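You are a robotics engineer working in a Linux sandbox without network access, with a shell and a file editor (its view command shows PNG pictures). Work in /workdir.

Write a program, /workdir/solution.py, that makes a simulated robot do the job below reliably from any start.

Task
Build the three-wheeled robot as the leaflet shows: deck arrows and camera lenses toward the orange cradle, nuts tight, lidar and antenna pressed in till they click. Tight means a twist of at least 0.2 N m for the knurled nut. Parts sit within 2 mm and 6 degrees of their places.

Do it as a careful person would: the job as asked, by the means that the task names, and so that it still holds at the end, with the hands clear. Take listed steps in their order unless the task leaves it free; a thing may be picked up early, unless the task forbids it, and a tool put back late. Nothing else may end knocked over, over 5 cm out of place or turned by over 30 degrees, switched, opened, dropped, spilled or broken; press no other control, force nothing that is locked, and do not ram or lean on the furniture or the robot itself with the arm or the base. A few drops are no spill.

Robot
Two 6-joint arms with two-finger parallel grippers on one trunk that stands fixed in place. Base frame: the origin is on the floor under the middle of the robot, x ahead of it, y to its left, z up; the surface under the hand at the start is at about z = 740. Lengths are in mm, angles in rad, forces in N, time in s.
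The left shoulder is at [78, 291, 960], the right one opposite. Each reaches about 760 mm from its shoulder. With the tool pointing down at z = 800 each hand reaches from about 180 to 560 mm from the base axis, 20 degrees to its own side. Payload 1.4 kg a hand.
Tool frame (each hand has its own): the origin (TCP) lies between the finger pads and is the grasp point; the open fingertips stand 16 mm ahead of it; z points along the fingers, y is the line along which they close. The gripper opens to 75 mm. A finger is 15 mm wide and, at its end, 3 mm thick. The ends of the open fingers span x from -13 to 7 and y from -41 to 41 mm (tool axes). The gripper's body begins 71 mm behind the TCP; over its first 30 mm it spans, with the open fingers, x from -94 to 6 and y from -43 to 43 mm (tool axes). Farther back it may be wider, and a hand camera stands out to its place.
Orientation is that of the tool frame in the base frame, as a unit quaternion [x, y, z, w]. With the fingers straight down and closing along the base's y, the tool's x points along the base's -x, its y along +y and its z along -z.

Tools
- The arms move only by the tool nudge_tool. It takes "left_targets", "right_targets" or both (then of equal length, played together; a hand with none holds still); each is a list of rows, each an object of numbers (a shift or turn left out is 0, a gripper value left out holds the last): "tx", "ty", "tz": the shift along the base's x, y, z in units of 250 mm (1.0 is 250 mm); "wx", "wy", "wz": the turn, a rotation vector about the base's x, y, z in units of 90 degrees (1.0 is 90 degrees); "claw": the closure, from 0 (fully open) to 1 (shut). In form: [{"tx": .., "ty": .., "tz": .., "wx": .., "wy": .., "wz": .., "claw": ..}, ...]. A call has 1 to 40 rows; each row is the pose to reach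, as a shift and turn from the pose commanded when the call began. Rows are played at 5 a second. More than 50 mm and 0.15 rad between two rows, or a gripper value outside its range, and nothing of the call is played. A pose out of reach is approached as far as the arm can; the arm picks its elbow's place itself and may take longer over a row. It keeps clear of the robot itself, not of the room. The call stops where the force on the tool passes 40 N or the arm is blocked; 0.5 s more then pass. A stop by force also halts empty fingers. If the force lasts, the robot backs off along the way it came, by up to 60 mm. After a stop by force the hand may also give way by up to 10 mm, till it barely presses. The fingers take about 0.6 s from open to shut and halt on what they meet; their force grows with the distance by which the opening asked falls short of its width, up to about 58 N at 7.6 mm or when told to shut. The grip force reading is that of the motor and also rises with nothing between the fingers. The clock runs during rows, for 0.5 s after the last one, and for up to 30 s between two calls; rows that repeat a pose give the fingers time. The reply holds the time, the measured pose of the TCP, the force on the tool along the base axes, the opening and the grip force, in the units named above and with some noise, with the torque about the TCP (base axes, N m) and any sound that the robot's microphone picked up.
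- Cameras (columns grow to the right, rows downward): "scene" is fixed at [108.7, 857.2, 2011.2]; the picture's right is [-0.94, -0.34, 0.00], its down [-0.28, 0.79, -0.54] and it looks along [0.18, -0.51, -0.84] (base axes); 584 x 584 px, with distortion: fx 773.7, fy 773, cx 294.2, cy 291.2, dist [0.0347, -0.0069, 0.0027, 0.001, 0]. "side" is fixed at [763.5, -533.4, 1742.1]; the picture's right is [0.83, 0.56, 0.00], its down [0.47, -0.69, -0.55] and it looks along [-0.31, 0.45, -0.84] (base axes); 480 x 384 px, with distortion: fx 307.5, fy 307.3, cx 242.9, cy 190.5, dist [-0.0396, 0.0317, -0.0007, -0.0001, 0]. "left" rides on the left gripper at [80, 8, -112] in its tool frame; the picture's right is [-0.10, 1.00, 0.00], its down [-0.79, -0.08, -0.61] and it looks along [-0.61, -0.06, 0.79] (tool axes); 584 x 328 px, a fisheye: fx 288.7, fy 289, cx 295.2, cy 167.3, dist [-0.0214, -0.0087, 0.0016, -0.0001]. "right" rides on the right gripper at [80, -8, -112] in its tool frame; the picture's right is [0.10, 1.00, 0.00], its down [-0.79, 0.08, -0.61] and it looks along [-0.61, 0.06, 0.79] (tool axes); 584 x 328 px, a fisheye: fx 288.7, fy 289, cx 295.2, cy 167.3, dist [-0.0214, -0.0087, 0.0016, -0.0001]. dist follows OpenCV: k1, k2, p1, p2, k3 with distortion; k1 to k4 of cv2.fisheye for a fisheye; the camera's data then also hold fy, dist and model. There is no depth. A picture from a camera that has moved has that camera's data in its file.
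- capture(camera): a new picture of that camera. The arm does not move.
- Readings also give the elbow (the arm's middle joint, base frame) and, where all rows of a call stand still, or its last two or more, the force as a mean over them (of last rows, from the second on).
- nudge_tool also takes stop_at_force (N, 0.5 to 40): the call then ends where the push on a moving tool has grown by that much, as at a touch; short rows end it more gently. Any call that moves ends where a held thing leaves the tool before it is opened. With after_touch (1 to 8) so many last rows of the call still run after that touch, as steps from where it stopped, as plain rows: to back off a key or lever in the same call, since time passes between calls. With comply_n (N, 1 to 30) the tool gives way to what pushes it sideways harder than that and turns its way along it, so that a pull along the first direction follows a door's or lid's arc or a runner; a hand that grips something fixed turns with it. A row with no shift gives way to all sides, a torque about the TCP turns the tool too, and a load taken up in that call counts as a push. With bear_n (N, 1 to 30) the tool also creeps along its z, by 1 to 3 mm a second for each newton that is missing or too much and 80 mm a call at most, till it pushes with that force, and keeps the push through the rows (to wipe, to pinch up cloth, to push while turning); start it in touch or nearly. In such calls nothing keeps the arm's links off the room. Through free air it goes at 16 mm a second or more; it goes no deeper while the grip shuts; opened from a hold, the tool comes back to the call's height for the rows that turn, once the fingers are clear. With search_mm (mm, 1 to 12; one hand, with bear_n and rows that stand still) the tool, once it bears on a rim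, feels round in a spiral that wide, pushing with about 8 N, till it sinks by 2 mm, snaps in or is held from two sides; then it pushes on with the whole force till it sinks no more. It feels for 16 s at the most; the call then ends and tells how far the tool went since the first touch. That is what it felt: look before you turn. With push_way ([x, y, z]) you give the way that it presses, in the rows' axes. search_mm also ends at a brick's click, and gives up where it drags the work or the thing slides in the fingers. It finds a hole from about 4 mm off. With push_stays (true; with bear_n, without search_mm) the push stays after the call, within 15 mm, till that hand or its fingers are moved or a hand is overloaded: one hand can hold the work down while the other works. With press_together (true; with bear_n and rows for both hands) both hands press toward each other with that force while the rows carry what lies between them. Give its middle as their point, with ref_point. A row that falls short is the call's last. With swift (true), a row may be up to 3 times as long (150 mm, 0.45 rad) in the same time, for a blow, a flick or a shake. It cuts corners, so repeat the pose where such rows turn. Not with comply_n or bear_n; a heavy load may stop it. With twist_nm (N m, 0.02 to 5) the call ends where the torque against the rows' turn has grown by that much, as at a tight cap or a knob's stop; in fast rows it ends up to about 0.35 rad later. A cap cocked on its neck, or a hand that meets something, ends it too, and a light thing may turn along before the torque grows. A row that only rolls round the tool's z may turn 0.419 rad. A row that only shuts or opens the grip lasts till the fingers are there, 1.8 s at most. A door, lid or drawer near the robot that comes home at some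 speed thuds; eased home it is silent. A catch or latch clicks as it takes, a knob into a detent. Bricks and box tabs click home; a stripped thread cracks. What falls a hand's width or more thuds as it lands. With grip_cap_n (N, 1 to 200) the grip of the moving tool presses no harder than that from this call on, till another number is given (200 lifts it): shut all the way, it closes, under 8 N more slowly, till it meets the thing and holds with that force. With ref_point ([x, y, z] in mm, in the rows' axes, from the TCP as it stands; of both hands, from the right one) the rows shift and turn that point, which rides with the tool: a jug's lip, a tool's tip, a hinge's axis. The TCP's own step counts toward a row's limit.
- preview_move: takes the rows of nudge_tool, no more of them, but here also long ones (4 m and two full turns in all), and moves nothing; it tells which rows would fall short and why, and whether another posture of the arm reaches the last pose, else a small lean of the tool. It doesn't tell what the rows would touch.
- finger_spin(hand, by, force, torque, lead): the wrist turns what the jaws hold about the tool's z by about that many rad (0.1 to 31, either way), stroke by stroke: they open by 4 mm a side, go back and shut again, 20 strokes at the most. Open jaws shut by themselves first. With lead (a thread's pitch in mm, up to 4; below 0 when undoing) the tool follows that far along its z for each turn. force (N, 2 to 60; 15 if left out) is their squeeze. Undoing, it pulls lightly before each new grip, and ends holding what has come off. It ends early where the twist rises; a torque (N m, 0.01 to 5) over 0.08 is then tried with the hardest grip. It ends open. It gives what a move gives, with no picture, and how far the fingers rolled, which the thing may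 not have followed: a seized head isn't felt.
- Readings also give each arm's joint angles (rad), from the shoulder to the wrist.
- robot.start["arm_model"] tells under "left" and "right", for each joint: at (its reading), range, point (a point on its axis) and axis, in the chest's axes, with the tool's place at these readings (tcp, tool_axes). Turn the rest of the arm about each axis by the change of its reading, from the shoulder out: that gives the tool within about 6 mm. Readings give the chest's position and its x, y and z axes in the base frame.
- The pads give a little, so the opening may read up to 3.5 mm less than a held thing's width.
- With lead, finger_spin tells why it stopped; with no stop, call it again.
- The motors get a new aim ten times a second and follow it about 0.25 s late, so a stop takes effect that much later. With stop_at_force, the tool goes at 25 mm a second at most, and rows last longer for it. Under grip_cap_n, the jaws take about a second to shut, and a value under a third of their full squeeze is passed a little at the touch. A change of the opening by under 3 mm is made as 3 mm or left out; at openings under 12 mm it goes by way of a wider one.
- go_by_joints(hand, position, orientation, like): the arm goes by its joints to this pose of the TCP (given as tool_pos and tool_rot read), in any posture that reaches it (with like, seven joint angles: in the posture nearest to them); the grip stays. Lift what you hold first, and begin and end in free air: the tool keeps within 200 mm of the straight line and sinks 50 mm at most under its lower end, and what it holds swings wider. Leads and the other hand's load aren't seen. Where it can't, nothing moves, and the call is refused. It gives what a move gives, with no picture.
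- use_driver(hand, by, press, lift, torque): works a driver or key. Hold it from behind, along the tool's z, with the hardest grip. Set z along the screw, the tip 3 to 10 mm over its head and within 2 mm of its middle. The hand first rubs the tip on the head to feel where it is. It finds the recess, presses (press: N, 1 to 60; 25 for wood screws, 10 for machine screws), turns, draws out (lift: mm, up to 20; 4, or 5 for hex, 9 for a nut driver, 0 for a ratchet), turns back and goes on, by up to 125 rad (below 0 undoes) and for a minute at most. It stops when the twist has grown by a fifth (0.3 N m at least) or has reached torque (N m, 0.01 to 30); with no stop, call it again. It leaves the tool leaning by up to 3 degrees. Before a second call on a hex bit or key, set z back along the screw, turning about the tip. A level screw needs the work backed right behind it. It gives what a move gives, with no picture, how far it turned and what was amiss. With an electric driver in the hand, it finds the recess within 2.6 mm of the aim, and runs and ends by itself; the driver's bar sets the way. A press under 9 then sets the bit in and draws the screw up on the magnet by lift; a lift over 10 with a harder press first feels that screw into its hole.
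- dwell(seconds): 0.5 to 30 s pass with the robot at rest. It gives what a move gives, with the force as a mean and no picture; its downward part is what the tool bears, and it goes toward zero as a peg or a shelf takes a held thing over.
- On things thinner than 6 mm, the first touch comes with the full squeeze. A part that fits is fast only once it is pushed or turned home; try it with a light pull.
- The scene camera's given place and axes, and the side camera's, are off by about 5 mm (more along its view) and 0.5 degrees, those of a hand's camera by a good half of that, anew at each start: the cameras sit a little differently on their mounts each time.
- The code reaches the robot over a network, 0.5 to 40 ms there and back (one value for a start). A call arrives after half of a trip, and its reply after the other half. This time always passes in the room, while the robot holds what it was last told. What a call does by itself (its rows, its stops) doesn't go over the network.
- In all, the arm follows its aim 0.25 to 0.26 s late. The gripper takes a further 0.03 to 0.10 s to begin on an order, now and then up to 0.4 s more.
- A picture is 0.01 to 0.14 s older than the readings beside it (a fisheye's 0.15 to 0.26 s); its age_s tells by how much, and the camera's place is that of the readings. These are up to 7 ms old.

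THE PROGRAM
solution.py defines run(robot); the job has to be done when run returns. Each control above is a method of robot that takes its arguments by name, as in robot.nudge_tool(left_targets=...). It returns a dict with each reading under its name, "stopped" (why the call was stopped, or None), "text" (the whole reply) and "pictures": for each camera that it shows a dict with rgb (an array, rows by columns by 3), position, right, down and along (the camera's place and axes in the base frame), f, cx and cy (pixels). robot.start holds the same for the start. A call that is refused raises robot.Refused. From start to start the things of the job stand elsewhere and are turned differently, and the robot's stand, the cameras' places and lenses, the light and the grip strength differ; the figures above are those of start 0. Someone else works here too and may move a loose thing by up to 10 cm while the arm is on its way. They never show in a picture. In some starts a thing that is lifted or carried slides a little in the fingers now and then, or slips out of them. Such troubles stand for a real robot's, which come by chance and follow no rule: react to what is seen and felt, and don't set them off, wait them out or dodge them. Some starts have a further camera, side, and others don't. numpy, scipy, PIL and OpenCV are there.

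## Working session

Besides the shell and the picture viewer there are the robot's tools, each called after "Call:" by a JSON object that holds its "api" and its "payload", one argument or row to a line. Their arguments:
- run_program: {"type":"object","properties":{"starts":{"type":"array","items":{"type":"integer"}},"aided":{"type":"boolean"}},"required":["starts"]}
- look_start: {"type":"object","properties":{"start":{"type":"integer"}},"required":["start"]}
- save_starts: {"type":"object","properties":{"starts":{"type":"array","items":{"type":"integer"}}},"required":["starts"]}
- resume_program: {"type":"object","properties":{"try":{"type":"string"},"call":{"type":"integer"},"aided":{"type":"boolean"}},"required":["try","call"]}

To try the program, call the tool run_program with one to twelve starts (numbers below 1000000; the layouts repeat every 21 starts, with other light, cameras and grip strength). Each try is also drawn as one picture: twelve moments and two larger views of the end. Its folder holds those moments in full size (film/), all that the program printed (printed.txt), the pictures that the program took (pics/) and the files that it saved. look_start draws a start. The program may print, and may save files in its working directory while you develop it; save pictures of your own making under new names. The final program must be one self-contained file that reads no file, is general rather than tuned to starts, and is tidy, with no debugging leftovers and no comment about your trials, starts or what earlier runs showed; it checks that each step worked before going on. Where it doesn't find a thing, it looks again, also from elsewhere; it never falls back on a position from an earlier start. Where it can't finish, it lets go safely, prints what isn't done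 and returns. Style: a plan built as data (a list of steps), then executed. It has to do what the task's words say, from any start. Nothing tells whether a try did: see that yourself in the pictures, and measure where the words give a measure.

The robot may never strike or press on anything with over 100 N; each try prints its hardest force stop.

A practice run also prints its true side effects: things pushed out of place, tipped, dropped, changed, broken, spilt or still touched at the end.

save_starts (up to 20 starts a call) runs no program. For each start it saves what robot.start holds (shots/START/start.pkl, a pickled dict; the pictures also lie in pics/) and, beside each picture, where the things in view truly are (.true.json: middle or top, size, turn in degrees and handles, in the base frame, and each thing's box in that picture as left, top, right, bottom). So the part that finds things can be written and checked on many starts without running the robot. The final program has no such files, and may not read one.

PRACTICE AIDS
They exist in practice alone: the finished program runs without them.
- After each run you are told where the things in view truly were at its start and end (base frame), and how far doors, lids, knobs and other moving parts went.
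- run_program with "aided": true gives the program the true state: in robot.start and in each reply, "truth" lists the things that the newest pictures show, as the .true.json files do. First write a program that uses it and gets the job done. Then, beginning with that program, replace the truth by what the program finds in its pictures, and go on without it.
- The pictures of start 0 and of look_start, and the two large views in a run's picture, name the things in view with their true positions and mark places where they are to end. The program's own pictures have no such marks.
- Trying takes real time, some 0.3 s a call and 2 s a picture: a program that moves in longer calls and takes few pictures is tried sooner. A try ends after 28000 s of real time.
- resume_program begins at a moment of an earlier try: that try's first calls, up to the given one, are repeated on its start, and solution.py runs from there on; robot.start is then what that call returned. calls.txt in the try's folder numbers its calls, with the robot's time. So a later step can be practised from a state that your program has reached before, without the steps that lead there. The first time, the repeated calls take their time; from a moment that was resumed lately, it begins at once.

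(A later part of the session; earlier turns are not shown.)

```bash
cd /workdir && sed -n 1,300p src/j_hands.py
```

```text
# ---------------------------------------------------------------- handling

DECKS, SPACERS = ("lower", "upper"), ("short", "long")
WEIGHTS = {"drive": 1.4, "battery": 1.2, "lower": 0.9, "upper": 0.8, "lidar": 0.8, "computer": 0.5, "stereo": 0.5, "nut": 0.4}
LEAD, TIGHT, BIT = 1 / (2 * np.pi), 0.29, radians(18)
FORCES = (5, 11, 17, 23, 28, 32, 35)
SNUG, LOOSE = spread(0.8, 0.8, 0.6, 1.2, 1.2, 1.5), spread(1.5, 1.5, 4, 3, 3, 3)
SLIDES = spread(0.5, 0.1, 0.5, 0.3, 1.2, 0.3), spread(2.5, 0.3, 2.5, 1.5, 5, 1.5), spread(7, 1, 7, 3, 18, 3)


def outline(half_x, half_y, z=0):
    return np.array([(x, y, z) for x in (-half_x, half_x) for y in (-half_y, half_y)])


def circle(radius, z=0, turns=ROUND):
    return carry(turns, [(-radius, 0, z)])[:, 0]


# The points with which a part meets its seat, and how much lower than the last the first of them is held on the way in.
# A part that goes over a stud leans the other way.
FEET = {"drive": (outline(13.5, 17.5, -14.5), 3.6), "battery": (outline(17.6, 35.5), 3.6), "computer": (outline(16.5, 27.6), 3.2),
        "stereo": (outline(11.3, 32.3), 3.2), "lidar": (circle(9), 1.2), "antenna": (circle(3.2, -8), 0.5),
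        "short": (circle(3, -15), -0.5), "long": (circle(3, -25), -0.5), "nut": (circle(3), -0.4),
        **{kind: (circle(STUD_OUT, 0, THIRDS), 2.0) for kind in DECKS}}


@dataclass
class Step:
    """One part and its seat: a frame on the base part, and how far above it the part begins to engage."""
    kind: str
    base: str
    frame: np.ndarray
    entry: float
    drops: tuple = (0,)
    finish: str = "rest"
    catch: float = 3.8


def right(miss):
    """Whether a part that is this far from its seat counts as sitting in it."""
    return norm(miss[:2]) < 1.7 and miss[2] > -1.7 and norm(miss[3:]) < radians(4.5)


class Hands:
    """Picks parts up, sets them down and seats them."""

    def __init__(self, eyes):
        self.eyes, self.rig, self.sight, self.planner = eyes, eyes.rig, eyes.sight, Planner(eyes.rig)

    def tool_for(self, body, frame):
        """The pose of the tool that puts the part that it holds at this frame."""
        return frame @ inverse(self.sight.belief.values[body])

    def spare(self, arm, body, tool, width, most):
        """The opening that leaves the fingers as much room beside the part as beside all else."""
        openings = np.minimum(width + 2 * np.arange(3.5, most + 0.1, 0.5), OPEN)
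        postures, space = arm.joints_for(np.array([backed(tool, height) for height in (0, 12, 25)])), Space(arm, skip=[body])
        room = [min(space.gaps(arm.balls(postures, opening, loaded=False), floor=1).min() + 1.5, (opening - width) / 2)
                for opening in openings]
        return openings[np.argmax(room)]

    def overlap(self, body, tool):
        """How far the fingertips reach down beside the part."""
        skin = carry(self.sight.where(body), body.shape.skin)
        tips = carry(tool, [(-5, 0, 15), (7, 0, 15)])
        return skin[norm((skin - tips[0])[:, :2], axis=1) < 30, 2].max(initial=0) - tips[:, 2].min()

    def reach(self, arm, body, grasp, width):
        """Brings the open fingers down beside the part; tells whether it stayed where it was meanwhile."""
        def goal():
            return self.sight.where(body) @ grasp

        opening = self.spare(arm, body, goal(), width, 8)
        travel(arm, arm.joints_for(backed(goal(), HOVER)), opening)
        if not self.eyes.check(self.eyes.shoot(arm.hand), body):
            return False
        spare = (opening - width) / 2
        weights = np.diag(1 / np.array([2, min(2, spare / 3), 3, 0.04, 0.06, 0.04])) @ twist_axes(goal()).T
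        above = np.clip(self.overlap(body, goal()) + 6, 10, HOVER - 8)
        arm.follow(arm.line(backed(goal(), above)), pace=20)
        if not self.eyes.check(self.eyes.shoot(arm.hand), body):
            return False
        arm.settle(backed(goal(), above), weights, 4)
        arm.follow(arm.line(goal(), 5), pace=10, touching=True)
        note("pick miss", twist_between(arm.tool, goal()) @ twist_axes(goal()) * np.repeat([1, 57.3], 3), "above", above, "opening", opening)  #dbg
        arm.settle(goal(), np.diag(1 / np.array([2.5, 2.5, 2.2, 0.05, 0.07, 0.05])) @ twist_axes(goal()).T, 3, touching=True)
        if norm(twist_between(arm.tool, goal())[:3]) > 5.5:
            raise Trouble(f"the fingers do not get down beside the {body.name}")
        return True

    def pick(self, body, move):
        """Grips the part; tells whether it stayed where it was till then."""
        arm = move.arm
        if not self.reach(arm, body, move.grasp, move.width):
            return False
        arm.relax()
        arm.grip(0)
        note("gripped", arm.opening, move.width, self.rig.reply[arm.hand + "_gripper_force"])  #dbg
        if not max(SHUT, move.width - 4.5) < arm.opening < move.width + 2.5:
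            raise Trouble(f"the fingers do not hold the {body.name} as meant")
        self.sight.attach(body, arm.hand, move.grasp)
        arm.friction.weigh(WEIGHTS.get(body.kind, 0.2))
        return True

    def let_go(self, arm, rise, cov):
        body = arm.load
        opening = self.spare(arm, body, arm.tool, arm.opening, 5)
        arm.relax()
        self.sight.release(body, cov)
        arm.friction.weigh(0)
        arm.grip(opening)
        arm.rise(max(rise, self.overlap(body, arm.tool) + 8))

    def set_down(self, arm, frame):
        body = arm.load
        travel(arm, arm.joints_for(shift(z=HOVER) @ self.tool_for(body, frame)))
        self.see(arm, [arm.hand])
        arm.follow(arm.line(shift(z=6) @ self.tool_for(body, frame)), pace=20)
        arm.follow(arm.line(shift(z=-4) @ self.tool_for(body, frame), 4), pace=5, touching=True)
        note("set down", twist_between(self.sight.where(body), frame) * np.repeat([1, 57.3], 3))  #dbg
        self.let_go(arm, HOVER, spread(2, 2, 2, 3, 3, 3))
        self.eyes.check(self.eyes.shoot(arm.hand), body)

    def drag(self, body, whim):
        """Draws a part that no grasp reaches nearer over the bench, and finds it again."""
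        if not (haul := self.planner.haul(body, whim)):
            self.eyes.relocate([body])
            raise Trouble(f"no hand gets hold of the {body.name}")
        arm, pinch, width, way = haul
        if self.reach(arm, body, pinch, width):
            opening = arm.opening
            arm.relax()
            arm.grip(0)
            note("pinched", arm.opening, width)  #dbg
            if arm.opening > SHUT:
                arm.follow(arm.line(pose(at=way) @ arm.tool), pace=15, touching=True)
                self.sight.nudge([body], way * (1, 1, 0), np.zeros((6, 6)))
                arm.relax()
            arm.grip(opening)
            arm.rise(HOVER)
            self.eyes.relocate([body])

    # ---- seating

    def seat_frame(self, step):
        return self.sight.where(self.eyes.parts(step.base)[0]) @ step.frame

    def wheel_way(self, step):
        """The way to a drive unit's wheel, which hangs lower than its foot and has to pass outside the cradle."""
        return self.seat_frame(step)[:3, 0] * (step.kind == "drive")

    def seat_frames(self, step):
        """All frames at which the part may be let go, and what each costs for each arm, which feels its way in outward."""
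        seat, turns, drops = self.seat_frame(step), KINDS[step.kind].turns, np.array(step.drops)
        against = [[40 * max(arm.outward(seat[:3, 3]) @ self.wheel_way(step) - 0.55, 0)] for arm in self.rig.arms.values()]
        return (shift(z=drops)[:, None] @ seat @ turns).reshape(-1, 4, 4), np.repeat(drops / 24, len(turns)) + against

    def miss(self, body, step):
        """The twist from the part to its seat, turns that don't matter aside."""
        frame, seat, turns = self.sight.where(body), self.seat_frame(step), KINDS[step.kind].turns
        if len(turns) < len(ROUND):
            return min((twist_between(frame, goal) for goal in seat @ turns), key=lambda twist: norm(twist[3:]))
        axis = frame[:3, 2] * (np.sign(frame[2, 2]) if len(turns) > len(ROUND) else 1)
        lean = np.cross(axis, seat[:3, 2])
        return np.r_[seat[:3, 3] - frame[:3, 3], unit(lean) * np.arctan2(norm(lean), axis @ seat[:3, 2])]

    def aligned(self, body, step, height, twist=np.zeros(6)):
        """The pose of the tool that holds the part square over its seat, this far up, but for a twist about its foot."""
        seat, foot = twisted(self.sight.where(body), self.miss(body, step)), self.foot(body, step)
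        return self.tool_for(body, twisted(shift(z=height) @ seat, twist_at(self.sight.where(body)[:3, 3] - foot) @ twist))

    def foot(self, body, step):
        return self.sight.where(body)[:3, 3] + UP * FEET[step.kind][0][0, 2]

    def height(self, body, step):
        return -self.miss(body, step)[2]

    def engaged(self, body, step):
        """Whether the part is in its seat or on its stud, if not all the way down."""
        miss = self.miss(body, step)
        return norm(miss[:2]) < 4 and -4 < -miss[2] < step.entry - 2 and norm(miss[3:]) < radians(10)

    def lean(self, step, way):
        """The turn that dips the part's leading corner, so that it finds the seat first and stops at its far wall."""
        feet, dip = FEET[step.kind]
        feet = (feet * (1, 1, 0)) @ self.seat_frame(step)[:3, :3].T
        slope = np.linalg.pinv(feet)[:, (feet @ way).argmax()]
        return np.cross(UP, slope) * dip / np.ptp(feet @ slope)

    def watch(self, arm, step, way):
        """Brings the other hand's camera to where it sees the seat from another side; gives the cameras to look with."""
        other, target = self.rig.other(arm), carry(self.seat_frame(step), (0, 0, step.entry + SHAPES[step.kind].corners[:, 2].min()))
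        view = self.sight.where(self.eyes.album[-1])[:3, 2] * (1, 1, 0)
        try:
            space = Space.beside(other, way)
            other.follow(Space.beside(other).route(space.viewpoint(target, 190, 330, 32, unlike=[unit(view)])))
            return arm.hand, other.hand
        except Trouble:
            return arm.hand,

    def see(self, arm, cameras):
        """Measures the part that the hand holds with these cameras; it has slid only if that fits clearly better."""
        if arm.opening < SHUT:
            raise Trouble(f"the {arm.load.name} has slipped out of the fingers")
        sight, body, pictures, trials = self.sight, arm.load, [self.eyes.shoot(camera) for camera in cameras], []
        prior = sight.belief
        for doubt, order in itertools.product(SLIDES, itertools.permutations(pictures)):
            sight.belief = prior.copy()
            sight.loosen_grip(body, doubt)
            shares = [sight.fit(picture, body, 0.42) for picture in order]
            slid = norm(carry(sight.belief.values[body] - prior.values[body], body.shape.corners), axis=1).mean()
            found = np.mean([max(share, 0.3) ** 3 for share in shares if share is not None] or [1]) ** (1 / 3)
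            trials.append((found - min(slid / 60, 0.25), sight.belief))
            note("  see", shares, slid, trials[-1][0])  #dbg
            if trials[-1][0] > 0.78 + 0.08 * (len(cameras) == 1):
                break
        sight.belief = max(trials, key=lambda trial: trial[0])[1]

    def approach(self, arm, step, cameras):
        """Brings the part just over its seat and a little short of it, moving outward last."""
        body, out = arm.load, arm.outward(self.seat_frame(step)[:3, 3])
        wheel = self.wheel_way(step)
        lean, level = self.lean(step, out - 3 * wheel), step.entry + abs(FEET[step.kind][1]) / 2 + 3

        def leaning(height, ahead):
            """The tool's pose at this height and this far out, with as much of the lean as the arm reaches."""
            for share in (1, 0.6, 0.3, 0):
                if np.isfinite(arm.strain(arm.joints_for(self.aligned(body, step, level, np.r_[3 * out, share * lean])))):
                    break
            return self.aligned(body, step, height, np.r_[ahead * out + wheel * max(2 - ahead * out @ wheel, 0), share * lean])

        for _ in range(3):
            arm.follow(arm.line(leaning(level + 5, -6)), pace=10)
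            note("hover", self.state(arm, step))  #dbg
            if self.height(body, step) > level:
                break
        self.see(arm, cameras)
        goal = leaning(level, -2.5)
        arm.follow(arm.line(goal), pace=6)
        span = norm(FEET[step.kind][0][0, :2]) * (len(KINDS[step.kind].turns) < len(ROUND))
        weights = np.vstack([np.r_[np.cross(UP, out), 0, 0, 0] / 2, np.r_[0, 0, 0, out] / 0.025, np.r_[0, 0, 0, UP] * span / 0.45])
        arm.settle(goal, weights @ twist_at(self.foot(body, step) - arm.tool[:3, 3]), 3, usable=(0, 4, 5))
        note("approach", self.state(arm, step), "lean", np.degrees(lean))  #dbg

    def state(self, arm, step):  #dbg
        m, out = self.miss(arm.load, step), arm.outward(self.seat_frame(step)[:3, 3])  #dbg
        m = -twist_at(self.foot(arm.load, step) - self.sight.where(arm.load)[:3, 3]) @ m  #dbg
        return np.r_[m[:3] @ out, m[:3] @ np.cross(UP, out), m[2] - step.entry, np.degrees(m[3:])]  #dbg

    def rub(self, arm, step, level, depth, advance):
        """Rubs the part from side to side under a light push, and outward, till it sinks this deep under the level it rides on."""
        body, foot = arm.load, self.foot(arm.load, step)
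        out, slopes = arm.outward(foot), arm.jacobian(foot)
        side = np.cross(UP, out)
        ways = np.array([np.r_[out, 0, 0, 0], np.r_[side, 0, 0, 0], np.r_[UP, 0, 0, 0], np.r_[0, 0, 0, UP]]) @ slopes
        outward, across, about = np.zeros((3, 6))
        outward[1:3], across[0] = np.linalg.solve(ways[[0, 2], 1:3], (1, 0)), 1 / ways[1, 0]
        about[[0, 5]] = np.linalg.solve(ways[[1, 3]][:, [0, 5]], (0, 1)) * (step.kind in DECKS)

        def off():
            miss = twist_at(self.foot(body, step) - self.sight.where(body)[:3, 3]) @ self.miss(body, step)
            return -miss[:3] @ out, -miss[:3] @ side

        press, clicks = arm.friction.lag(arm.joints, 1)[1] + radians(0.45), self.rig.clicks
        aim = arm.reading + arm.friction.lag(arm.joints, np.array([0, 0, -0.8 * bool(advance), 0, 0, 0]))
        aim += slopes[2] * -2 / 1000 / STIFFNESS - off()[1] * across
        swing, last, heights = 7, off(), [self.height(body, step)]
        for count in range(24):
            aloft = bool(advance) and heights[-1] > level + 0.5
            if aloft and count > 3 and heights[-3] - heights[-1] < 0.5:
                level, aloft, press = heights[-1], False, press - radians(0.24)
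            press += radians(0.12) * (aloft and count > 0)
            fall = np.clip(heights[-1] - level - 0.5, 0, 6) if aloft else 1.5 * (heights[-1] < step.entry - 1.8)
            aim[1] = arm.reading[1] + press + fall / -ways[2, 1]
            aim += outward * advance * (np.clip(-2.5 - last[0], 0, 2) + (not aloft))
            arm.send([aim + (-1) ** count * swing * across + (-1) ** (count // 2) * radians(2) * about * (not aloft)], pace=4)
            now = off()
            heights.append(self.height(body, step))
            note("  rub", count, self.state(arm, step), "swing", swing, "lag", np.degrees(arm.aim - arm.reading))  #dbg
            if heights[-1] < level - depth or self.rig.clicks > clicks:
                return norm(now) < 5
            if now[0] > 3 or not advance and count > 4:
                break
            swing, last = np.clip(swing + 0.4 * (5.5 - abs(now[1] - last[1])) * (count > 0), 4, 12), now
        return False

    def insert(self, arm, step, move):
        """Carries the part over its seat and gets it started there; gives the cameras that see this."""
        body, drop = arm.load, (move.target - self.seat_frame(step))[2, 3]
        way = arm.joints_for(shift(z=np.linspace(step.entry + 14 - drop, 0, 4)) @ self.tool_for(body, move.target))
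        if not np.isfinite(way).all():
            raise Trouble(f"the {body.name} is not held so that it reaches its seat")
        travel(arm, way[0])
        self.see(arm, [arm.hand])
        cameras = self.watch(arm, step, way[1:])
        for attempt in range(4):
            self.approach(arm, step, cameras)
            caught = self.rub(arm, step, step.entry, step.catch, 0.6)
            self.eyes.jostle(0.3, 0.5)
            if caught:
```

```bash
cd /workdir && sed -n 300,570p src/j_hands.py; cat src/k_plan.py
```

```text
            if caught:
                return cameras
            self.see(arm, cameras); note("missed", self.state(arm, step))  #dbg
            arm.follow(arm.line(shift(z=step.entry + 8 - self.height(body, step)) @ arm.tool), pace=8, touching=True)
            self.see(arm, cameras)
        raise Trouble(f"the {body.name} does not go into its seat")

    def lower(self, arm, step, height, cameras):
        """Straightens the part and slides it down its seat to this height, in strides that grow as long as it follows.

        A spacer wedges on its stud if the soft wrist gives way, so for it the aims lead by a push straight down.
        """
        body, stalls = arm.load, 0
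        stride, force, end = (4, 3, height - 1) if step.kind in SPACERS else (14, 0, height - 4)
        while stalls < 5:
            start, push = self.height(body, step), (force + 2 * stalls) * arm.give(self.foot(body, step))
            stride = min(stride, start - end)
            arm.follow(arm.line(self.aligned(body, step, start - stride), 6), pace=8, touching=True, push=push)
            now = self.height(body, step)
            note("down", self.state(arm, step), now, "to", height, "stride", stride, "lag", np.degrees(arm.aim - arm.reading))  #dbg
            if now < height + 2.5:
                return
            if start - now > max(0.4 * stride, 1.5):
                stride = min(2 * stride, 30)
                continue
            stride, stalls = 8, stalls + 1
            if stalls % 2:
                self.rub(arm, step, now - 2.5, 0, 0)
            else:
                self.see(arm, cameras)

    def centre(self, arm, step, cameras, clicks):
        """Takes the part off the walls of its pocket, in which it has some play, and presses it home if it sits tight."""
        body = arm.load
        self.see(arm, cameras)
        note("centre", self.miss(body, step) * np.repeat([1, 57.3], 3))  #dbg
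        high = self.height(body, step) > 1.2
        if norm(self.miss(body, step)[:2]) > 1.1:
            weights = np.diag(1 / np.array([1.2, 1.2, 2.5, 0.04, 0.04, 0.04])) @ twist_at(self.foot(body, step) - arm.tool[:3, 3])
            arm.settle(self.aligned(body, step, 1.8), weights, 6, touching=True)
            note("centred", self.miss(body, step) * np.repeat([1, 57.3], 3))  #dbg
        for forces in (FORCES[:2], FORCES[1:4], FORCES[2:6]):
            if high:
                self.press(arm, self.foot(body, step), clicks, forces)
                cameras = [arm.hand]
                self.see(arm, cameras)
                high = self.height(body, step) > 1.5
                note("pressed", self.miss(body, step) * np.repeat([1, 57.3], 3))  #dbg
        return cameras

    def press(self, arm, point, clicks, forces=FORCES):
        """Pushes straight down at this point, harder and harder, till there have been more than so many clicks."""
        park(self.rig.other(arm))
        push = arm.give(point)
        start = arm.reading + arm.friction.lag(arm.joints, np.sign(push) * (abs(push) > 2e-4))
        for force in forces:
            if self.rig.clicks == clicks:
                arm.send([start + push * force] * 2, pace=20)
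                note("press", force, arm.tool[:3, 3], "F", self.rig.reply[arm.hand + "_force"], self.rig.reply[arm.hand + "_ft_torque"], "lag", np.degrees(arm.aim - arm.reading), self.rig.clicks - clicks)  #dbg
        arm.send([start], pace=35)

    def push(self, arm, body, clicks):
        """Presses on the part's top with the tips of the shut fingers."""
        arm.grip(0)
        top = carry(self.sight.where(body), (0, 0, body.shape.corners[:, 2].max()))
        tool = pose(arm.tool[:3, :3], top) @ shift(-1, 0, -15)
        arm.follow(arm.line(shift(z=8) @ tool), pace=15)
        arm.follow(arm.line(shift(z=-4) @ tool, 4), pace=6, touching=True)
        self.press(arm, top, clicks)
        arm.rise(HOVER)

    def screw(self, body, step):
        """Turns the nut down stroke by stroke with a light grip, near the end bit by bit, and tightens it once it bears."""
        arm, first, span, lowest = self.planner.stroke(body, self.seat_frame(step))
        angle, idle = span / 2, [0.08]

        def tools(angles):
            foot = self.sight.where(body)[:3, 3] + UP * max(lowest - self.height(body, step), 0)
            return pose(at=foot) @ turn("z", -np.array(angles)) @ first

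        def swing(end, opening):
            """Turns the hand round the nut to this angle; gives the twist that is felt there."""
            nonlocal angle
            angles, angle = np.linspace(angle, end, int(abs(end - angle) / BIT + 1.8)), end
            arm.swing(arm.joints_for(tools(angles)), opening)
            note("  swing", np.degrees(end), "h", self.height(body, step), "M", self.rig.reply[arm.hand + "_ft_torque"], arm.opening, self.rig.reply[arm.hand + "_gripper_force"], "lag", np.degrees(arm.aim - arm.reading), "off", twist_between(tools(end), arm.tool)[:3] @ (turn("z", -end) @ pose(np.c_[np.cross(first[:3, 1], UP), first[:3, 1], UP]))[:3, :3])  #dbg
            if norm(twist_between(tools(end), arm.tool)[:3]) > 11:
                raise Trouble(f"the fingers catch on something beside the {body.name}")
            return self.rig.reply[arm.hand + "_ft_torque"][2]

        def probe(opening):
            """The twist after one short stroke. The soft arm and pads limit it, so that it cannot strip the thread."""
            swing((span - BIT) / 2, NUT_FREE)
            arm.grip(opening)
            return swing((span + BIT) / 2, opening)

        def tighten():
            """Tells whether the nut withstands the twist asked for, twice running, under a firmer and firmer grip."""
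            empty, twists = probe(NUT_FREE), [0]
            for squeeze in (4.5, 6, 8, 8, 8, 8):
                twists.append(probe(NUT_WIDTH - squeeze) - empty)
                note("tighten", twists[-1])  #dbg
                if min(twists[-2:]) > TIGHT or twists[-1] < 0.1:
                    break
            arm.relax()
            arm.grip(NUT_FREE)
            return np.mean(sorted(twists)[-2:]) > TIGHT - 0.04 and twists[-1] > 0.2

        park(self.rig.other(arm))
        note("stroke", arm.hand, np.degrees(span), "lowest", lowest, "lean", np.degrees(np.arccos(-first[2, 2])), (inverse(first) @ (0, 0, 11.65, 1))[:3], np.degrees(arm.joints_for(tools([0, span]))).round().tolist())  #dbg
        if not self.reach(arm, body, inverse(self.sight.where(body)) @ tools(angle), NUT_WIDTH):
            raise Trouble(f"the {body.name} is not on its stud")
        bears = self.height(body, step) < 0.7
        for count in range(int(8.5 / LEAD / span) + 4):
            if bears and tighten():
                break
            swing(0, NUT_FREE)
            if count % 3 == 2:
                self.eyes.jostle(0.2, 0.4)
                self.sight.fit(self.eyes.shoot(arm.hand), body, 0.4)
                note("height", self.height(body, step))  #dbg
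            bears = False
            while angle < span - 0.1 and not bears:
                height = self.height(body, step)
                turned = min(max((height - 0.6) / LEAD, 2 * BIT), span - angle)
                twist = swing(angle + turned, NUT_WIDTH - 2.4)
                self.sight.nudge([body], -0.9 * LEAD * turned * UP, spread(0.01, 0.01, 0.1, 0.01, 0.01, 0.01))
                idle += [twist] * int(height > 1)
                bears = twist > np.median(idle) + 0.1 + 0.06 * (height > 2)
            bears |= self.height(body, step) < -0.9
        else:
            raise Trouble(f"the {body.name} does not get tight")
        arm.rise(HOVER)
        self.eyes.jostle(0.7, 1.5)
        self.verify(body, step, [arm.hand])

    def verify(self, body, step, cameras, height=0):
        """Checks by eye, if need be from more sides, that the part sits in its seat or this far up on it."""
        sight, eyes = self.sight, self.eyes
        seat = inverse(self.seat_frame(step)) @ shift(z=height) @ twisted(sight.where(body), self.miss(body, step))
        pictures, body.seated = [eyes.shoot(camera) for camera in cameras], False

        def trial(prior, doubt):
            """The belief, the share of edges found and the miss, when the part may be this far from its place."""
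            sight.belief = prior.copy()
            sight.tie(body, eyes.parts(step.base)[0], self.seat_frame(step) @ seat, doubt)
            areas = np.array([sight.presence(picture, body)[1] for picture in pictures])
            shares = [(sight.fit(pictures[k], body, 0.3), areas[k] ** 0.5) for k in np.argsort(-areas) if areas[k] > 170]
            shares, weights = np.array([found for found in shares if found[0] is not None] or [(0, 1)]).T
            return sight.belief, np.average(shares, weights=weights), self.miss(body, step) + np.r_[height * UP, 0, 0, 0]

        for looks in range(3):
            if looks:
                target, views = carry(self.seat_frame(step), body.shape.middle), [sight.where(old)[:3, 2] for old in pictures]
                pictures.append(eyes.look(eyes.nearest_arm(target), target, 170, 300, 40, unlike=unit(np.array(views) * (1, 1, 0))))
            prior = sight.belief
            (snug, share, miss), (loose, best, far) = (trial(prior, doubt) for doubt in (SNUG, (1 + looks) ** 2 * LOOSE))
            note("verify", share, miss * np.repeat([1, 57.3], 3), best, far * np.repeat([1, 57.3], 3))  #dbg
            if share > 0.42 and right(miss) and (share > best - 0.08 or right(far)):
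                sight.belief, body.seated = snug, not height
                return
            sight.belief = prior
        sight.belief = loose
        if best < 0.4:
            eyes.relocate([body])
        raise Trouble(f"the {body.name} does not sit right")

    # ---- whole steps

    def candidates(self, step):
        """The loose parts of the step's kind, the nearest to the seat first."""
        bodies = [body for body in self.eyes.parts(step.kind) if not body.seated]
        if not bodies:
            self.eyes.survey()
            raise Trouble(f"the {KINDS[step.kind].name} was not to be seen")
        return sorted(bodies, key=lambda body: norm((self.sight.where(body) - self.seat_frame(step))[:3, 3]))

    def advance(self, step, clicks, whim):
        """Makes the next move toward the step's end; tells whether that is reached."""
        self.eyes.keep(0)
        self.eyes.hints = {step.kind: shift(z=np.arange(0, step.entry + 3, 3)) @ self.seat_frame(step)}
        bodies = self.candidates(step)
        body, engaged = bodies[0], self.engaged(bodies[0], step)
        if step.kind == "stereo" and body not in self.eyes.faced:
            self.eyes.face(body)
            return False
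        if engaged and step.finish == "screw":
            self.screw(body, step)
            return True
        if engaged and right(self.miss(body, step)) and (step.finish in ("rest", "centre") or self.rig.clicks > clicks):
            self.verify(body, step, [])
            return True
        for body in bodies[:1] if engaged else bodies:
            if move := self.planner.plan(body, *self.seat_frames(step), step.entry + 14, whim):
                break
        else:
            self.drag(body, whim)
            return False
        note("move", move.arm.hand, move.width, move.final, move.target[:3, 3], np.degrees(move.arm.joints_for(self.sight.where(body) @ move.grasp)), np.degrees(move.arm.joints_for(move.target @ move.grasp)))  #dbg
        arm, cameras, drop = move.arm, [move.arm.hand], (move.target - self.seat_frame(step))[2, 3]
        if not self.pick(body, move):
            return False
        if not engaged:
            arm.rise(HOVER, pace=15)
            self.see(arm, [arm.hand])
            if not move.final:
                self.set_down(arm, move.target)
                return False
            cameras = self.insert(arm, step, move)
        if step.finish != "screw":
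            self.lower(arm, step, drop, cameras)
        if step.finish == "centre":
            cameras = self.centre(arm, step, cameras, clicks)
        if step.finish == "press":
            self.press(arm, self.foot(body, step), clicks)
        self.let_go(arm, max(step.entry + 12 - drop, 30), np.zeros((6, 6)))
        if step.finish == "push" and self.rig.clicks == clicks:
            self.push(arm, body, clicks)
        if step.finish in ("press", "push"):
            if self.rig.clicks == clicks:
                raise Trouble(f"the {body.name} does not click")
            cameras = [arm.hand]
        self.verify(body, step, cameras, drop * (step.finish == "screw"))
        if step.finish == "screw":
            self.screw(body, step)
        return True

    def recover(self, step):
        """Leaves both hands empty and in free air, and every part's place known."""
        for arm in sorted(self.rig.arms.values(), key=lambda arm: bool(arm.load)):
            body = arm.load
            arm.reset()
            if body:
                arm.grip(0)
            if body and arm.opening > SHUT and self.engaged(body, step):
                self.let_go(arm, step.entry + 12, spread(1, 1, 3, 2, 2, 2))
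            elif body and arm.opening > SHUT:
                if Space(arm).clearance(arm.joints[None])[0] < 20:
                    arm.rise(HOVER, pace=15)
                self.see(arm, [arm.hand])
                self.set_down(arm, self.planner.spot_for(arm))
            elif body:
                self.sight.release(body, spread(3, 3, 3, 5, 5, 5))
                arm.friction.weigh(0)
                arm.rise(HOVER)
                self.eyes.relocate([body])
            else:
                if Space(arm).clearance(arm.joints[None])[0] < 12:
                    arm.grip(min(arm.opening + 8, OPEN))
                    arm.rise(HOVER)
                with suppress(Trouble):
                    park(arm)

    def place(self, step):
        """Takes a part of the step's kind to its seat, if need be in several moves and after mishaps."""
        clicks, mishaps, sound = self.rig.clicks, 0, True
        for _ in range(16):
            try:
                if not sound:
                    self.eyes.jostle(1.5, 2)
                    self.recover(step)
                sound = True
                if self.advance(step, clicks, min(mishaps, 3)):
                    return
            except (Trouble, self.rig.robot.Refused) as trouble:
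                print(f"Trying again: {trouble}.")
                note("TROUBLE", trouble)  #dbg
                mishaps, sound = mishaps + 1, False
                if mishaps > globals().get("MAX_MISHAPS", 99): break  #dbg
        raise Trouble(f"the {KINDS[step.kind].name} could not be fitted")
# ---------------------------------------------------------------- the job

PLAN = [
    *(Step("drive", "chassis", third @ shift(78, 0, 45), 11.4) for third in THIRDS),
    *(Step("short", "chassis", third @ shift(-STUD_OUT, 0, 45), 101, (0, 12, 24, 36)) for third in THIRDS),
    Step("lower", "chassis", shift(z=60), 71, (0, 10, 20)),
    Step("computer", "lower", shift(52.1, 0, 4), 7, finish="centre"),
    Step("battery", "lower", shift(-8.1, 0, 4), 12, finish="centre"),
    *(Step("long", "chassis", third @ shift(-STUD_OUT, 0, 89), 67, (0, 12, 24, 36)) for third in THIRDS),
    Step("upper", "chassis", shift(z=114), 17),
    *(Step("nut", "chassis", third @ shift(-STUD_OUT, 0, 118), 13, (6.7,), "screw") for third in THIRDS),
    Step("antenna", "upper", shift(-30.2, 52, 12.6), 8, (2,), "press", 3),
    Step("lidar", "upper", shift(z=8.7), 8.3, (2,), "push", 3),
    Step("stereo", "upper", shift(57.9, 0, 4), 7, finish="centre"),
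]


def run(robot):
    hands, todo = Hands(Eyes(Rig(robot))), list(PLAN)
    try:
        hands.eyes.calibrate()
        hands.eyes.survey()
        checkpoint(hands.eyes, "surveyed")  #dbg
        while todo:
            note("=== STEP", len(PLAN) - len(todo), todo[0].kind)  #dbg
            hands.place(todo[0])
            todo.pop(0)
            checkpoint(hands.eyes)  #dbg
    except (Trouble, robot.Refused) as trouble:
        print(f"Giving up: {trouble}.")
        with suppress(Trouble, robot.Refused):
            hands.recover(todo[0])
    for arm in hands.rig.arms.values():
        with suppress(Trouble, robot.Refused):
            park(arm)
    print("Not fitted: " + ", ".join(KINDS[step.kind].name for step in todo) if todo else "The robot is built.")
```

```bash
cd /workdir && cat src/f_arm.py src/g_space.py
```

```text
# ---------------------------------------------------------------- moving the arms

OPEN, SHUT = 75.0, 1.0
STIFFNESS = np.array([80.0, 80, 80, 10, 10, 10])
# How far the joints trail their aims: against their motion, then for each N m of load against their motion and at rest.
DRAG, LOADED_DRAG, DROOP = radians([(0.36, 0.29, 0.2, 0.78, 0.78, 0.78), (0, 0.14, 0.18, 0.55, 1.1, 0), (0, -0.03, -0.05, -0.27, -0.86, 0)])
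SCATTER = radians([0.06, 0.15, 0.12, 0.15, 0.12, 0.12])


class Trouble(Exception):
    """Something did not go as meant; the step may be tried again."""


def backed(tools, distance):
    """The tool poses drawn back as nearly straight up as the open fingers can without sweeping sideways."""
    closing = tools[..., :3, 1]
    return pose(at=distance * unit(UP - closing * closing[..., 2:])) @ tools


class Friction:
    """Learns how far an arm's joints trail their aims: a factor on each one's drag and droop, and the weight in the hand."""

    def __init__(self, hand):
        self.hand, self.factors, self.cov = hand, np.r_[np.ones(12), 0], np.diag(np.repeat([0.15, 0.5, 0], [6, 6, 1]) ** 2)

    def terms(self, joints, ways):
        load, lift = gravity_load(self.hand, joints), jacobian(self.hand, joints, tool_at(self.hand, joints)[:3, 3])[2]
        return np.c_[np.diag(ways * (DRAG + LOADED_DRAG * abs(load))), np.diag(DROOP * load), lift / 1000 / STIFFNESS]

    def lag(self, joints, ways=0):
        return self.terms(joints, ways) @ self.factors

    def weigh(self, weight):
        self.factors[-1], self.cov[-1], self.cov[:, -1] = weight, 0, 0
        self.cov[-1, -1] = (0.5 * weight) ** 2

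    def learn(self, joints, ways, lag):
        """Takes in the lags after a slow move. Folding or stretching the arm hardly moves the tool, and is followed loosely."""
        moved, folding = ways != 0, radians([0, 0.35, -0.8, 0.65, 0, 0])
        terms, noise = self.terms(joints, ways)[moved], (np.diag(1.7 * SCATTER) ** 2 + np.outer(folding, folding))[moved][:, moved]
        surprise = np.clip(lag[moved] - terms @ self.factors, -0.025, 0.025)
        gain = self.cov @ terms.T @ np.linalg.inv(terms @ self.cov @ terms.T + noise)
        self.factors += gain @ surprise
        self.cov += np.diag(np.repeat([0.015, 0.05, 0], [6, 6, 1]) ** 2) - gain @ terms @ self.cov


class Arm:
    """Drives one arm by its joints. Friction makes each joint trail its aim, so the aim leads by what was learnt of that."""

    def __init__(self, rig, hand):
        self.rig, self.sight, self.hand = rig, rig.sight, hand
        self.aim, self.friction, self.stopped = self.reading, Friction(hand), False

    @property
    def reading(self):
        return self.sight.postures[self.hand].joints

    @property
    def joints(self):
        return self.sight.joints(self.hand)

    @property
    def tool(self):
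        return self.sight.tool(self.hand)

    @property
    def opening(self):
        return self.sight.openings[self.hand]

    @property
    def load(self):
        return next((body for body in self.sight.bodies if body.hand == self.hand), None)

    def joints_for(self, tools):
        return joints_for(self.hand, inverse(self.sight.stand(self.hand)) @ tools)

    def tool_at(self, joints):
        return self.sight.stand(self.hand) @ tool_at(self.hand, joints)

    def jacobian(self, point):
        stand = self.sight.stand(self.hand)
        return twist_axes(stand) @ jacobian(self.hand, self.joints, carry(inverse(stand), point))

    def give(self, point):
        """How far the aims have to lead for each newton with which this point is to push down."""
        return -self.jacobian(point)[2] / 1000 / STIFFNESS

    def outward(self, point):
        return unit((point - arm_base(self.hand)) * (1, 1, 0))

    def room(self, joints):
        """How far each joint is from its limits, the elbow also from full stretch."""
        read = joints - self.sight.belief.values[self.hand, "zero"]
        room = np.minimum(np.minimum(read, joints) - JOINT_LOW, JOINT_HIGH - np.maximum(read, joints))
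        room[..., 2] = np.minimum(room[..., 2], read[..., 2] - 0.42)
        return room

    def strain(self, joints):
        """A cost for postures near the joints' limits or at full stretch; infinite beyond."""
        room = self.room(joints)
        cost = (np.maximum(0.3 - room, 0) ** 2).sum(-1) * 15
        return np.where((room > 0.07).all(-1), cost, np.inf)

    def balls(self, joints, opening=None, loaded=True):
        """The balls of hand, load and arm at these postures."""
        local = hand_balls(self.hand, self.opening if opening is None else opening)
        if loaded and self.load:
            skin = carry(self.sight.belief.values[self.load], self.load.shape.skin[:int(20 + 2 * self.load.shape.radius)])
            local = np.vstack([local, np.c_[skin, np.full(len(skin), 3)]])
        links = link_balls(self.hand, joints)
        links[..., :3] = carry(self.sight.stand(self.hand), links[..., :3])
        return np.concatenate([placed(self.tool_at(joints), local), links], -2)

    def play(self, rows, openings, **options):
        """Plays rows of aims, and the openings that are given by row."""
        rows = np.clip(rows, np.maximum(JOINT_LOW + 0.01, (-9, -9, 0.33, -9, -9, -9)), JOINT_HIGH - 0.01)
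        for first in range(0, len(rows), 40):
            start, targets = tool_at(self.hand, self.aim), []
            for row, self.aim in enumerate(rows[first:first + 40], first):
                twist = twist_between(start, tool_at(self.hand, self.aim)) / np.repeat([250, np.pi / 2], 3)
                targets.append(dict(zip(("tx", "ty", "tz", "wx", "wy", "wz"), twist.tolist())))
                if openings.get(row) is not None:
                    targets[-1]["claw"] = float(np.clip(1 - openings[row] / OPEN, 0, 1))
            reply = self.rig.take_in(self.rig.robot.nudge_tool(**{self.hand + "_targets": targets}, **options))
            short = [key for key in reply if "out of reach" in key]
            if reply["stopped"] or short:
                trailing = 0 if reply["stopped"] else self.sight.postures[self.hand].factors[self.hand, "play"]
                self.aim, self.stopped = self.reading + self.friction.lag(self.joints, trailing), True
                raise Trouble(f"the {self.hand} arm was stopped: {reply['stopped'] or short[0]}")

    def send(self, aims, pace=47, opening=None):
        """Plays these aims, with as many rows between them as the pace (mm a row) asks for. The fingers move from half way on."""
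        rows, last = [], self.aim
        for aim in aims:
            tools = tool_at(self.hand, np.linspace(last, aim, 9))
            speed = 8 * norm([twist_between(a, b).reshape(2, 3) for a, b in zip(tools, tools[1:])], axis=2).max(0)
            count = int(max(speed[0] / pace, speed[1] / min(0.14, pace / 150))) + 1
            rows += list(np.linspace(last, aim, count + 1)[1:])
            last = aim
        rows += [last] * (pace > 20)
        self.play(rows, {max(len(rows) - 2, 0) // 2: opening})

    def lead(self, path):
        """Aims that take the true joints along the path, and the way that each joint goes last."""
        play = self.sight.postures[self.hand].factors[self.hand, "play"]
        last, lag, ways, aims = self.joints, self.aim - self.reading, np.zeros(6), []
        for goal in path:
            moving = abs(goal - last) > 2e-4
            ways, play = (np.where(moving, np.sign(goal - last), old) for old in (ways, play))
            wanted = np.where(moving, self.friction.lag(goal, ways), lag)
            if not aims:
                turning = np.where(moving, self.friction.lag(last, ways), lag) - lag
                aims += [self.aim + 0.85 * turning] * bool((abs(turning) > 0.007).any())
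            aims.append(goal - self.sight.joint_error(self.sight.factors(self.hand, goal, play)) + wanted)
            last, lag = goal, wanted
        return aims, ways

    def follow(self, path, pace=47, touching=False, opening=None, push=0):
        """Moves the true joints along the path; slowly in free air, this also teaches how much they trail."""
        before, (aims, ways) = self.reading, self.lead(path)
        self.send(np.array(aims + aims[-1:]) + push, pace, opening)
        if pace <= 20 and not touching:
            self.friction.learn(self.joints, ways * ((self.reading - before) * ways > 0.002), self.aim - self.reading)

    def swing(self, path, opening):
        """Sets the fingers and goes on from the path's first posture at one a row. It aims wide of the bends, which the arm cuts."""
        aims = self.lead([*(path[1:-1] - 0.55 * np.diff(path, 2, axis=0)), path[-1]])[0]
        self.play([*aims, aims[-1]], {0: opening}, swift=True)

    def line(self, goal, step=12):
        """Joint angles along the straight way to this pose of the tool."""
        start = self.tool
        twist = twist_between(start, goal)
        count = int(max(norm(twist[:3]) / step, norm(twist[3:]) / 0.1)) + 1
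        path = self.joints_for(np.array([twisted(start, twist * (k + 1) / count) for k in range(count)]))
        if not np.isfinite(path).all():
            raise Trouble(f"the {self.hand} arm does not reach that far")
        return path

    def rise(self, height, pace=20):
        """Draws the hand back by this much, or as far as it reaches."""
        path = self.joints_for((shift(z=np.linspace(0, height, 8)[1:]) @ self.tool) if self.load
                               else np.array([backed(self.tool, part * height / 7) for part in range(1, 8)]))
        reached = (self.room(path) > 0.03).all(1)
        self.follow(path[reached] if reached.all() else [*path[reached], self.joints - (0, height / 500, 0, 0, 0, 0)], pace)

    def settle(self, goal, weights, tries, touching=False, usable=range(6)):
        """Brings the tool so near the goal that the weighted twist is under 1, moving as few joints as will do."""
        for _ in range(tries):
            miss = weights @ twist_between(self.tool, goal)
            if norm(miss) < 1:
                return True
            slopes = weights @ self.jacobian(self.tool[:3, 3])
            choices = []
            for chosen in (list(chosen) for count in range(len(usable)) for chosen in itertools.combinations(usable, count + 1)):
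                step, part = np.zeros(6), slopes[:, chosen]
                step[chosen] = np.linalg.solve(part.T @ part + 30 * np.eye(len(chosen)), part.T @ miss)
                choices.append((norm(miss - slopes @ step) ** 2 + norm(part * SCATTER[chosen]) ** 2, step))
            self.follow([self.joints + min(choices, key=lambda choice: choice[0])[1]], 10, touching)
        return norm(weights @ twist_between(self.tool, goal)) < 1

    def relax(self):
        """Puts each aim in the middle of its joint's dead band, so that the hand stays put when it lets go."""
        self.send([self.reading + self.friction.lag(self.joints)], pace=15)

    def reset(self):
        """Makes the aim known again after a stop, by sending the arm to where it is."""
        if self.stopped:
            reply, aim = self.rig.reply, self.reading
            with suppress(self.rig.robot.Refused):
                self.rig.take_in(self.rig.robot.go_by_joints(hand=self.hand, position=list(reply[self.hand + "_tool_pos"]),
                                                             orientation=list(reply[self.hand + "_tool_rot"]),
                                                             like=list(reply[self.hand + "_joint angles"])))
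                self.aim, self.stopped = aim, False

    def grip(self, opening):
        self.play([self.aim] * 2, {0: opening})


class Rig:
    """The robot: its readings, its cameras and its two arms."""

    def __init__(self, robot):
        self.robot, self.sight, self.clicks, self.floor = robot, Sight(), 0, BENCH + 140
        self.take_in(robot.start)
        self.arms = {hand: Arm(self, hand) for hand in HANDS}
        self.fixed_cameras = [camera for camera in ("scene", "side") if camera in robot.start["pictures"]]

    def take_in(self, reply):
        """Reads the joints, made finer by the tool's pose, which is rounded less."""
        for hand in HANDS:
            read, side = reply[hand + "_joint angles"], SIDE[hand]
            joints = np.array([side * read[0], read[1], read[3], read[4], side * (read[5] - np.pi / 2), side * read[6]])
            tool = pose(Rotation.from_quat(reply[hand + "_tool_rot"]).as_matrix(), reply[hand + "_tool_pos"])
            weights = 1 / np.repeat([0.14, 0.001], 3)
            slopes = jacobian(hand, joints, tool[:3, 3]) * weights[:, None]
            miss = twist_between(tool_at(hand, joints), tool) * weights
            joints += np.linalg.solve(slopes.T @ slopes + np.eye(6) / 0.0004 ** 2, slopes.T @ miss)
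            self.sight.read(hand, joints, reply[hand + "_gripper_width"])
        self.reply, self.still = reply, False
        self.clicks += "snap" in reply["text"] or "click" in reply["text"]
        if (extra := [line for line in reply["text"].split("\n") if not line.startswith(("left_", "right_", "chest", "t:", "stops so far", "left joints", "right joints"))]): note("TEXT", extra)  #dbg
        return reply

    def rest(self):
        """Lets the joints come to rest."""
        if not self.still:
            self.take_in(self.robot.dwell(seconds=0.5))
            self.still = True

    def capture(self, camera):
        self.rest()
        return self.sight.take(camera, self.robot.capture(camera=camera)["pictures"][camera])

    def other(self, arm):
        return next(other for other in self.arms.values() if other is not arm)


# ---------------------------------------------------------------- room to move

FAR = 45.0
PARKED = {hand: np.array([-0.45 * SIDE[hand], -0.15, 1.75, 1.2, 0, 0]) for hand in HANDS}


class Space:
    """What one arm must keep clear of: the bench, the bodies that it does not hold, and further balls."""

    def __init__(self, arm, skip=(), balls=np.zeros((0, 4))):
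        self.arm, self.balls, self.things = arm, balls, []
        for body in arm.sight.bodies:
            if body.hand != arm.hand and body not in skip:
                frame = arm.sight.where(body)
                corners = carry(frame, body.shape.corners)
                self.things.append((body.shape, inverse(frame), corners.min(0) - FAR, corners.max(0) + FAR))

    @classmethod
    def beside(cls, arm, postures=None, skip=()):
        """The space that the other arm leaves, where it is and where it is going to be."""
        other = arm.rig.other(arm)
        balls = other.balls(np.array([other.joints, *([] if postures is None else postures)]), loaded=False)
        coarse = np.concatenate([balls[:, :-11:9], balls[:, -11:]], 1)
        return cls(arm, skip, coarse.reshape(-1, 4) + (0, 0, 0, 14 if postures is None else 32))

    def gaps(self, balls, floor=None):
        """How far each ball is from everything, up to FAR."""
        flat = balls.reshape(-1, 4).astype(np.float32)
        middles, radii = flat[:, :3], flat[:, 3]
        gaps = np.minimum(middles[:, 2] - radii - (floor or self.arm.rig.floor), FAR)
        lows, highs = (middles - radii[:, None]).T.copy(), (middles + radii[:, None]).T.copy()
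        lowest, highest = lows.min(1), highs.max(1)

        def within(low, high):
            if (lowest > high).any() or (highest < low).any():
                return []
            return np.flatnonzero(((highs > low[:, None]) & (lows < high[:, None])).all(0))

        for shape, back, low, high in self.things:
            near = within(low, high)
            if len(near):
                gaps[near] = np.minimum(gaps[near], shape.distance(carry(back, middles[near])) - radii[near])
        if len(self.balls):
            reach = self.balls[:, 3:] + FAR
            near = within((self.balls[:, :3] - reach).min(0), (self.balls[:, :3] + reach).max(0))
            if len(near):
                apart = (cdist(middles[near], self.balls[:, :3]) - self.balls[:, 3]).min(1)
                gaps[near] = np.minimum(gaps[near], apart - radii[near])
        return gaps.reshape(balls.shape[:-1])

    def clearance(self, postures, opening=None, loaded=True):
        """The least gap at each posture. The robot guards its trunk by the aims that it is given, so these keep off it too."""
        arm = self.arm
        gaps = self.gaps(arm.balls(postures, opening, loaded)).min(-1)
        aimed = tool_at(arm.hand, postures + arm.reading - arm.joints)
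        near = aimed[:, 0, 3] < 350
        if near.any():
            balls = placed(aimed[near], hand_balls(arm.hand, arm.opening if opening is None else opening)[::-3])
            trunk = SHAPES["trunk"].distance(balls[..., :3].reshape(-1, 3)).reshape(len(balls), -1) - balls[..., 3]
            gaps[near] = np.minimum(gaps[near], trunk.min(1) - 12)
        return gaps

    def route(self, goal, opening=None, wanted=22):
        """Joint angles from here to the goal, straight or by way of higher postures."""
        arm, random = self.arm, self.arm.sight.random
        start = arm.joints
        ends = self.clearance(np.array([start, goal]), opening)

        def raised(joints, height):
            higher = arm.joints_for(shift(z=height) @ arm.tool_at(joints))
            return higher if np.isfinite(arm.strain(higher)) else joints - (0, height / 450, 0, 0, 0, 0)

        def drawn_in(joints, share):
            return joints + share * (np.r_[joints[0], PARKED[arm.hand][1:4], joints[4:]] - joints)

        ways = [[], *([raised(start, a), raised(goal, b)] for a, b in
                      ((50, 50), (100, 50), (50, 100), (100, 100), (160, 100), (100, 160), (160, 160), (220, 220)))]
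        ways += [[raised(start, height), drawn_in(start, share), drawn_in(goal, share), raised(goal, height)]
                 for share in (0.6, 1) for height in (50, 120)]
        ways += [[start + (aside, -0.1, 0, 0, 0, 0), drawn_in(start, 0.7) + (aside, 0, 0, 0, 0, 0), raised(goal, 100)] for aside in (-0.25, 0.25)]
        ways += [[raised(start, random.uniform(0, 120)), drawn_in((start + goal) / 2, random.random()) + random.normal(0, 0.3, 6),
                  raised(goal, random.uniform(0, 120))] for _ in range(25)]
        best, best_lack = None, np.inf
        for way in ways:
            if way and not np.isfinite(arm.strain(np.array(way))[1:-1]).all():
                continue
            corners = np.array([start, *way, goal])
            counts = (abs(np.diff(corners, axis=0)) @ (550, 550, 400, 250, 170, 110) / 25).astype(int) + 1
            path = np.vstack([np.linspace(a, b, n + 1)[1:] for a, b, n in zip(corners, corners[1:], counts)])
            places = arm.tool_at(np.vstack([start, path]))[:, :3, 3]
            run = np.cumsum(norm(np.diff(places, axis=0), axis=1))
            needed = np.minimum(wanted, np.minimum(ends[0] + 0.25 * run, ends[1] + 0.25 * (run[-1] - run)) - 2)
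            lack = (needed - self.clearance(path, opening)).max()
            if lack < best_lack:
                best, best_lack = corners[1:], lack
            if lack <= 0:
                break
        if best_lack > 0.45 * wanted:
            raise Trouble(f"the {arm.hand} arm finds no way")
        return best

    def viewpoint(self, target, near, far, slope, unlike=(), roll=None, wanted=24):
        """A posture whose camera sees the target from about this slope, and from another side than these directions."""
        arm, count = self.arm, 4000
        low, high = np.array([(-25, -25, -45, -100, 19, -16), (25, 62, 45, 100, 29, 16)])
        heading, tilt, side, rolled, up, across = radians(arm.sight.random.uniform(low, high, (count, 6))).T
        heading += np.arctan2(*(target - arm_base(arm.hand))[1::-1])
        tools = turn("z", heading) @ turn("y", np.pi - tilt) @ turn("x", side) @ turn("z", rolled)
        ways = (tools @ turn("y", -up) @ turn("x", across))[:, :3, 2]
        distance = arm.sight.random.uniform(near, far, count)
        tools[:, :3, 3] = target - ways * distance[:, None] - tools[:, :3, :3] @ (80, -8 * SIDE[arm.hand], -112)
        postures = arm.joints_for(tools)
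        cost = (arm.strain(postures) + distance / 120 + 0.2 * norm(postures - arm.joints, axis=1)
                + ((np.arcsin(-ways[:, 2]) - radians(slope)) / 0.35) ** 2)
        cost += sum(3 * (ways @ other) ** 2 for other in unlike) + (0 if roll is None else 4 * (postures[:, 5] - roll) ** 2)
        order, best, least = np.argsort(cost)[:np.isfinite(cost).sum()], None, np.inf
        for first in range(0, min(len(order), 1200), 60):
            chunk = order[first:first + 60]
            if cost[chunk[0]] > least:
                break
            lines = target - ways[chunk, None] * np.linspace(45, distance[chunk], 14).T[..., None]
            hidden = self.gaps(np.concatenate([lines, np.full(lines.shape[:2] + (1,), 6)], -1), BENCH).min(1) < 0
            total = np.where(self.clearance(postures[chunk]) > wanted, cost[chunk] + 4 * hidden, np.inf)
            if total.min() < least:
                best, least = chunk[total.argmin()], total.min()
        if best is None:
            raise Trouble(f"the {arm.hand} hand finds no place to look from")
        return postures[best]


def park(arm):
    arm.reset()
    if abs(arm.joints - PARKED[arm.hand]).max() > 0.1:
        arm.follow(Space.beside(arm).route(PARKED[arm.hand]))


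def travel(arm, goal, opening=None):
    """Takes the arm to this posture; the other one makes way if need be."""
    if not np.isfinite(goal).all():
        raise Trouble(f"the {arm.hand} arm does not reach that far")
    arm.reset()
    other, path, widest = arm.rig.other(arm), None, max(arm.opening, opening or 0)
    if Space.beside(other, goal[None]).clearance(other.joints[None])[0] > 20:
        with suppress(Trouble):
            path = Space.beside(arm).route(goal, widest)
    if path is None:
        park(other)
        path = Space.beside(arm).route(goal, widest)
    arm.follow(path, opening=opening)
```

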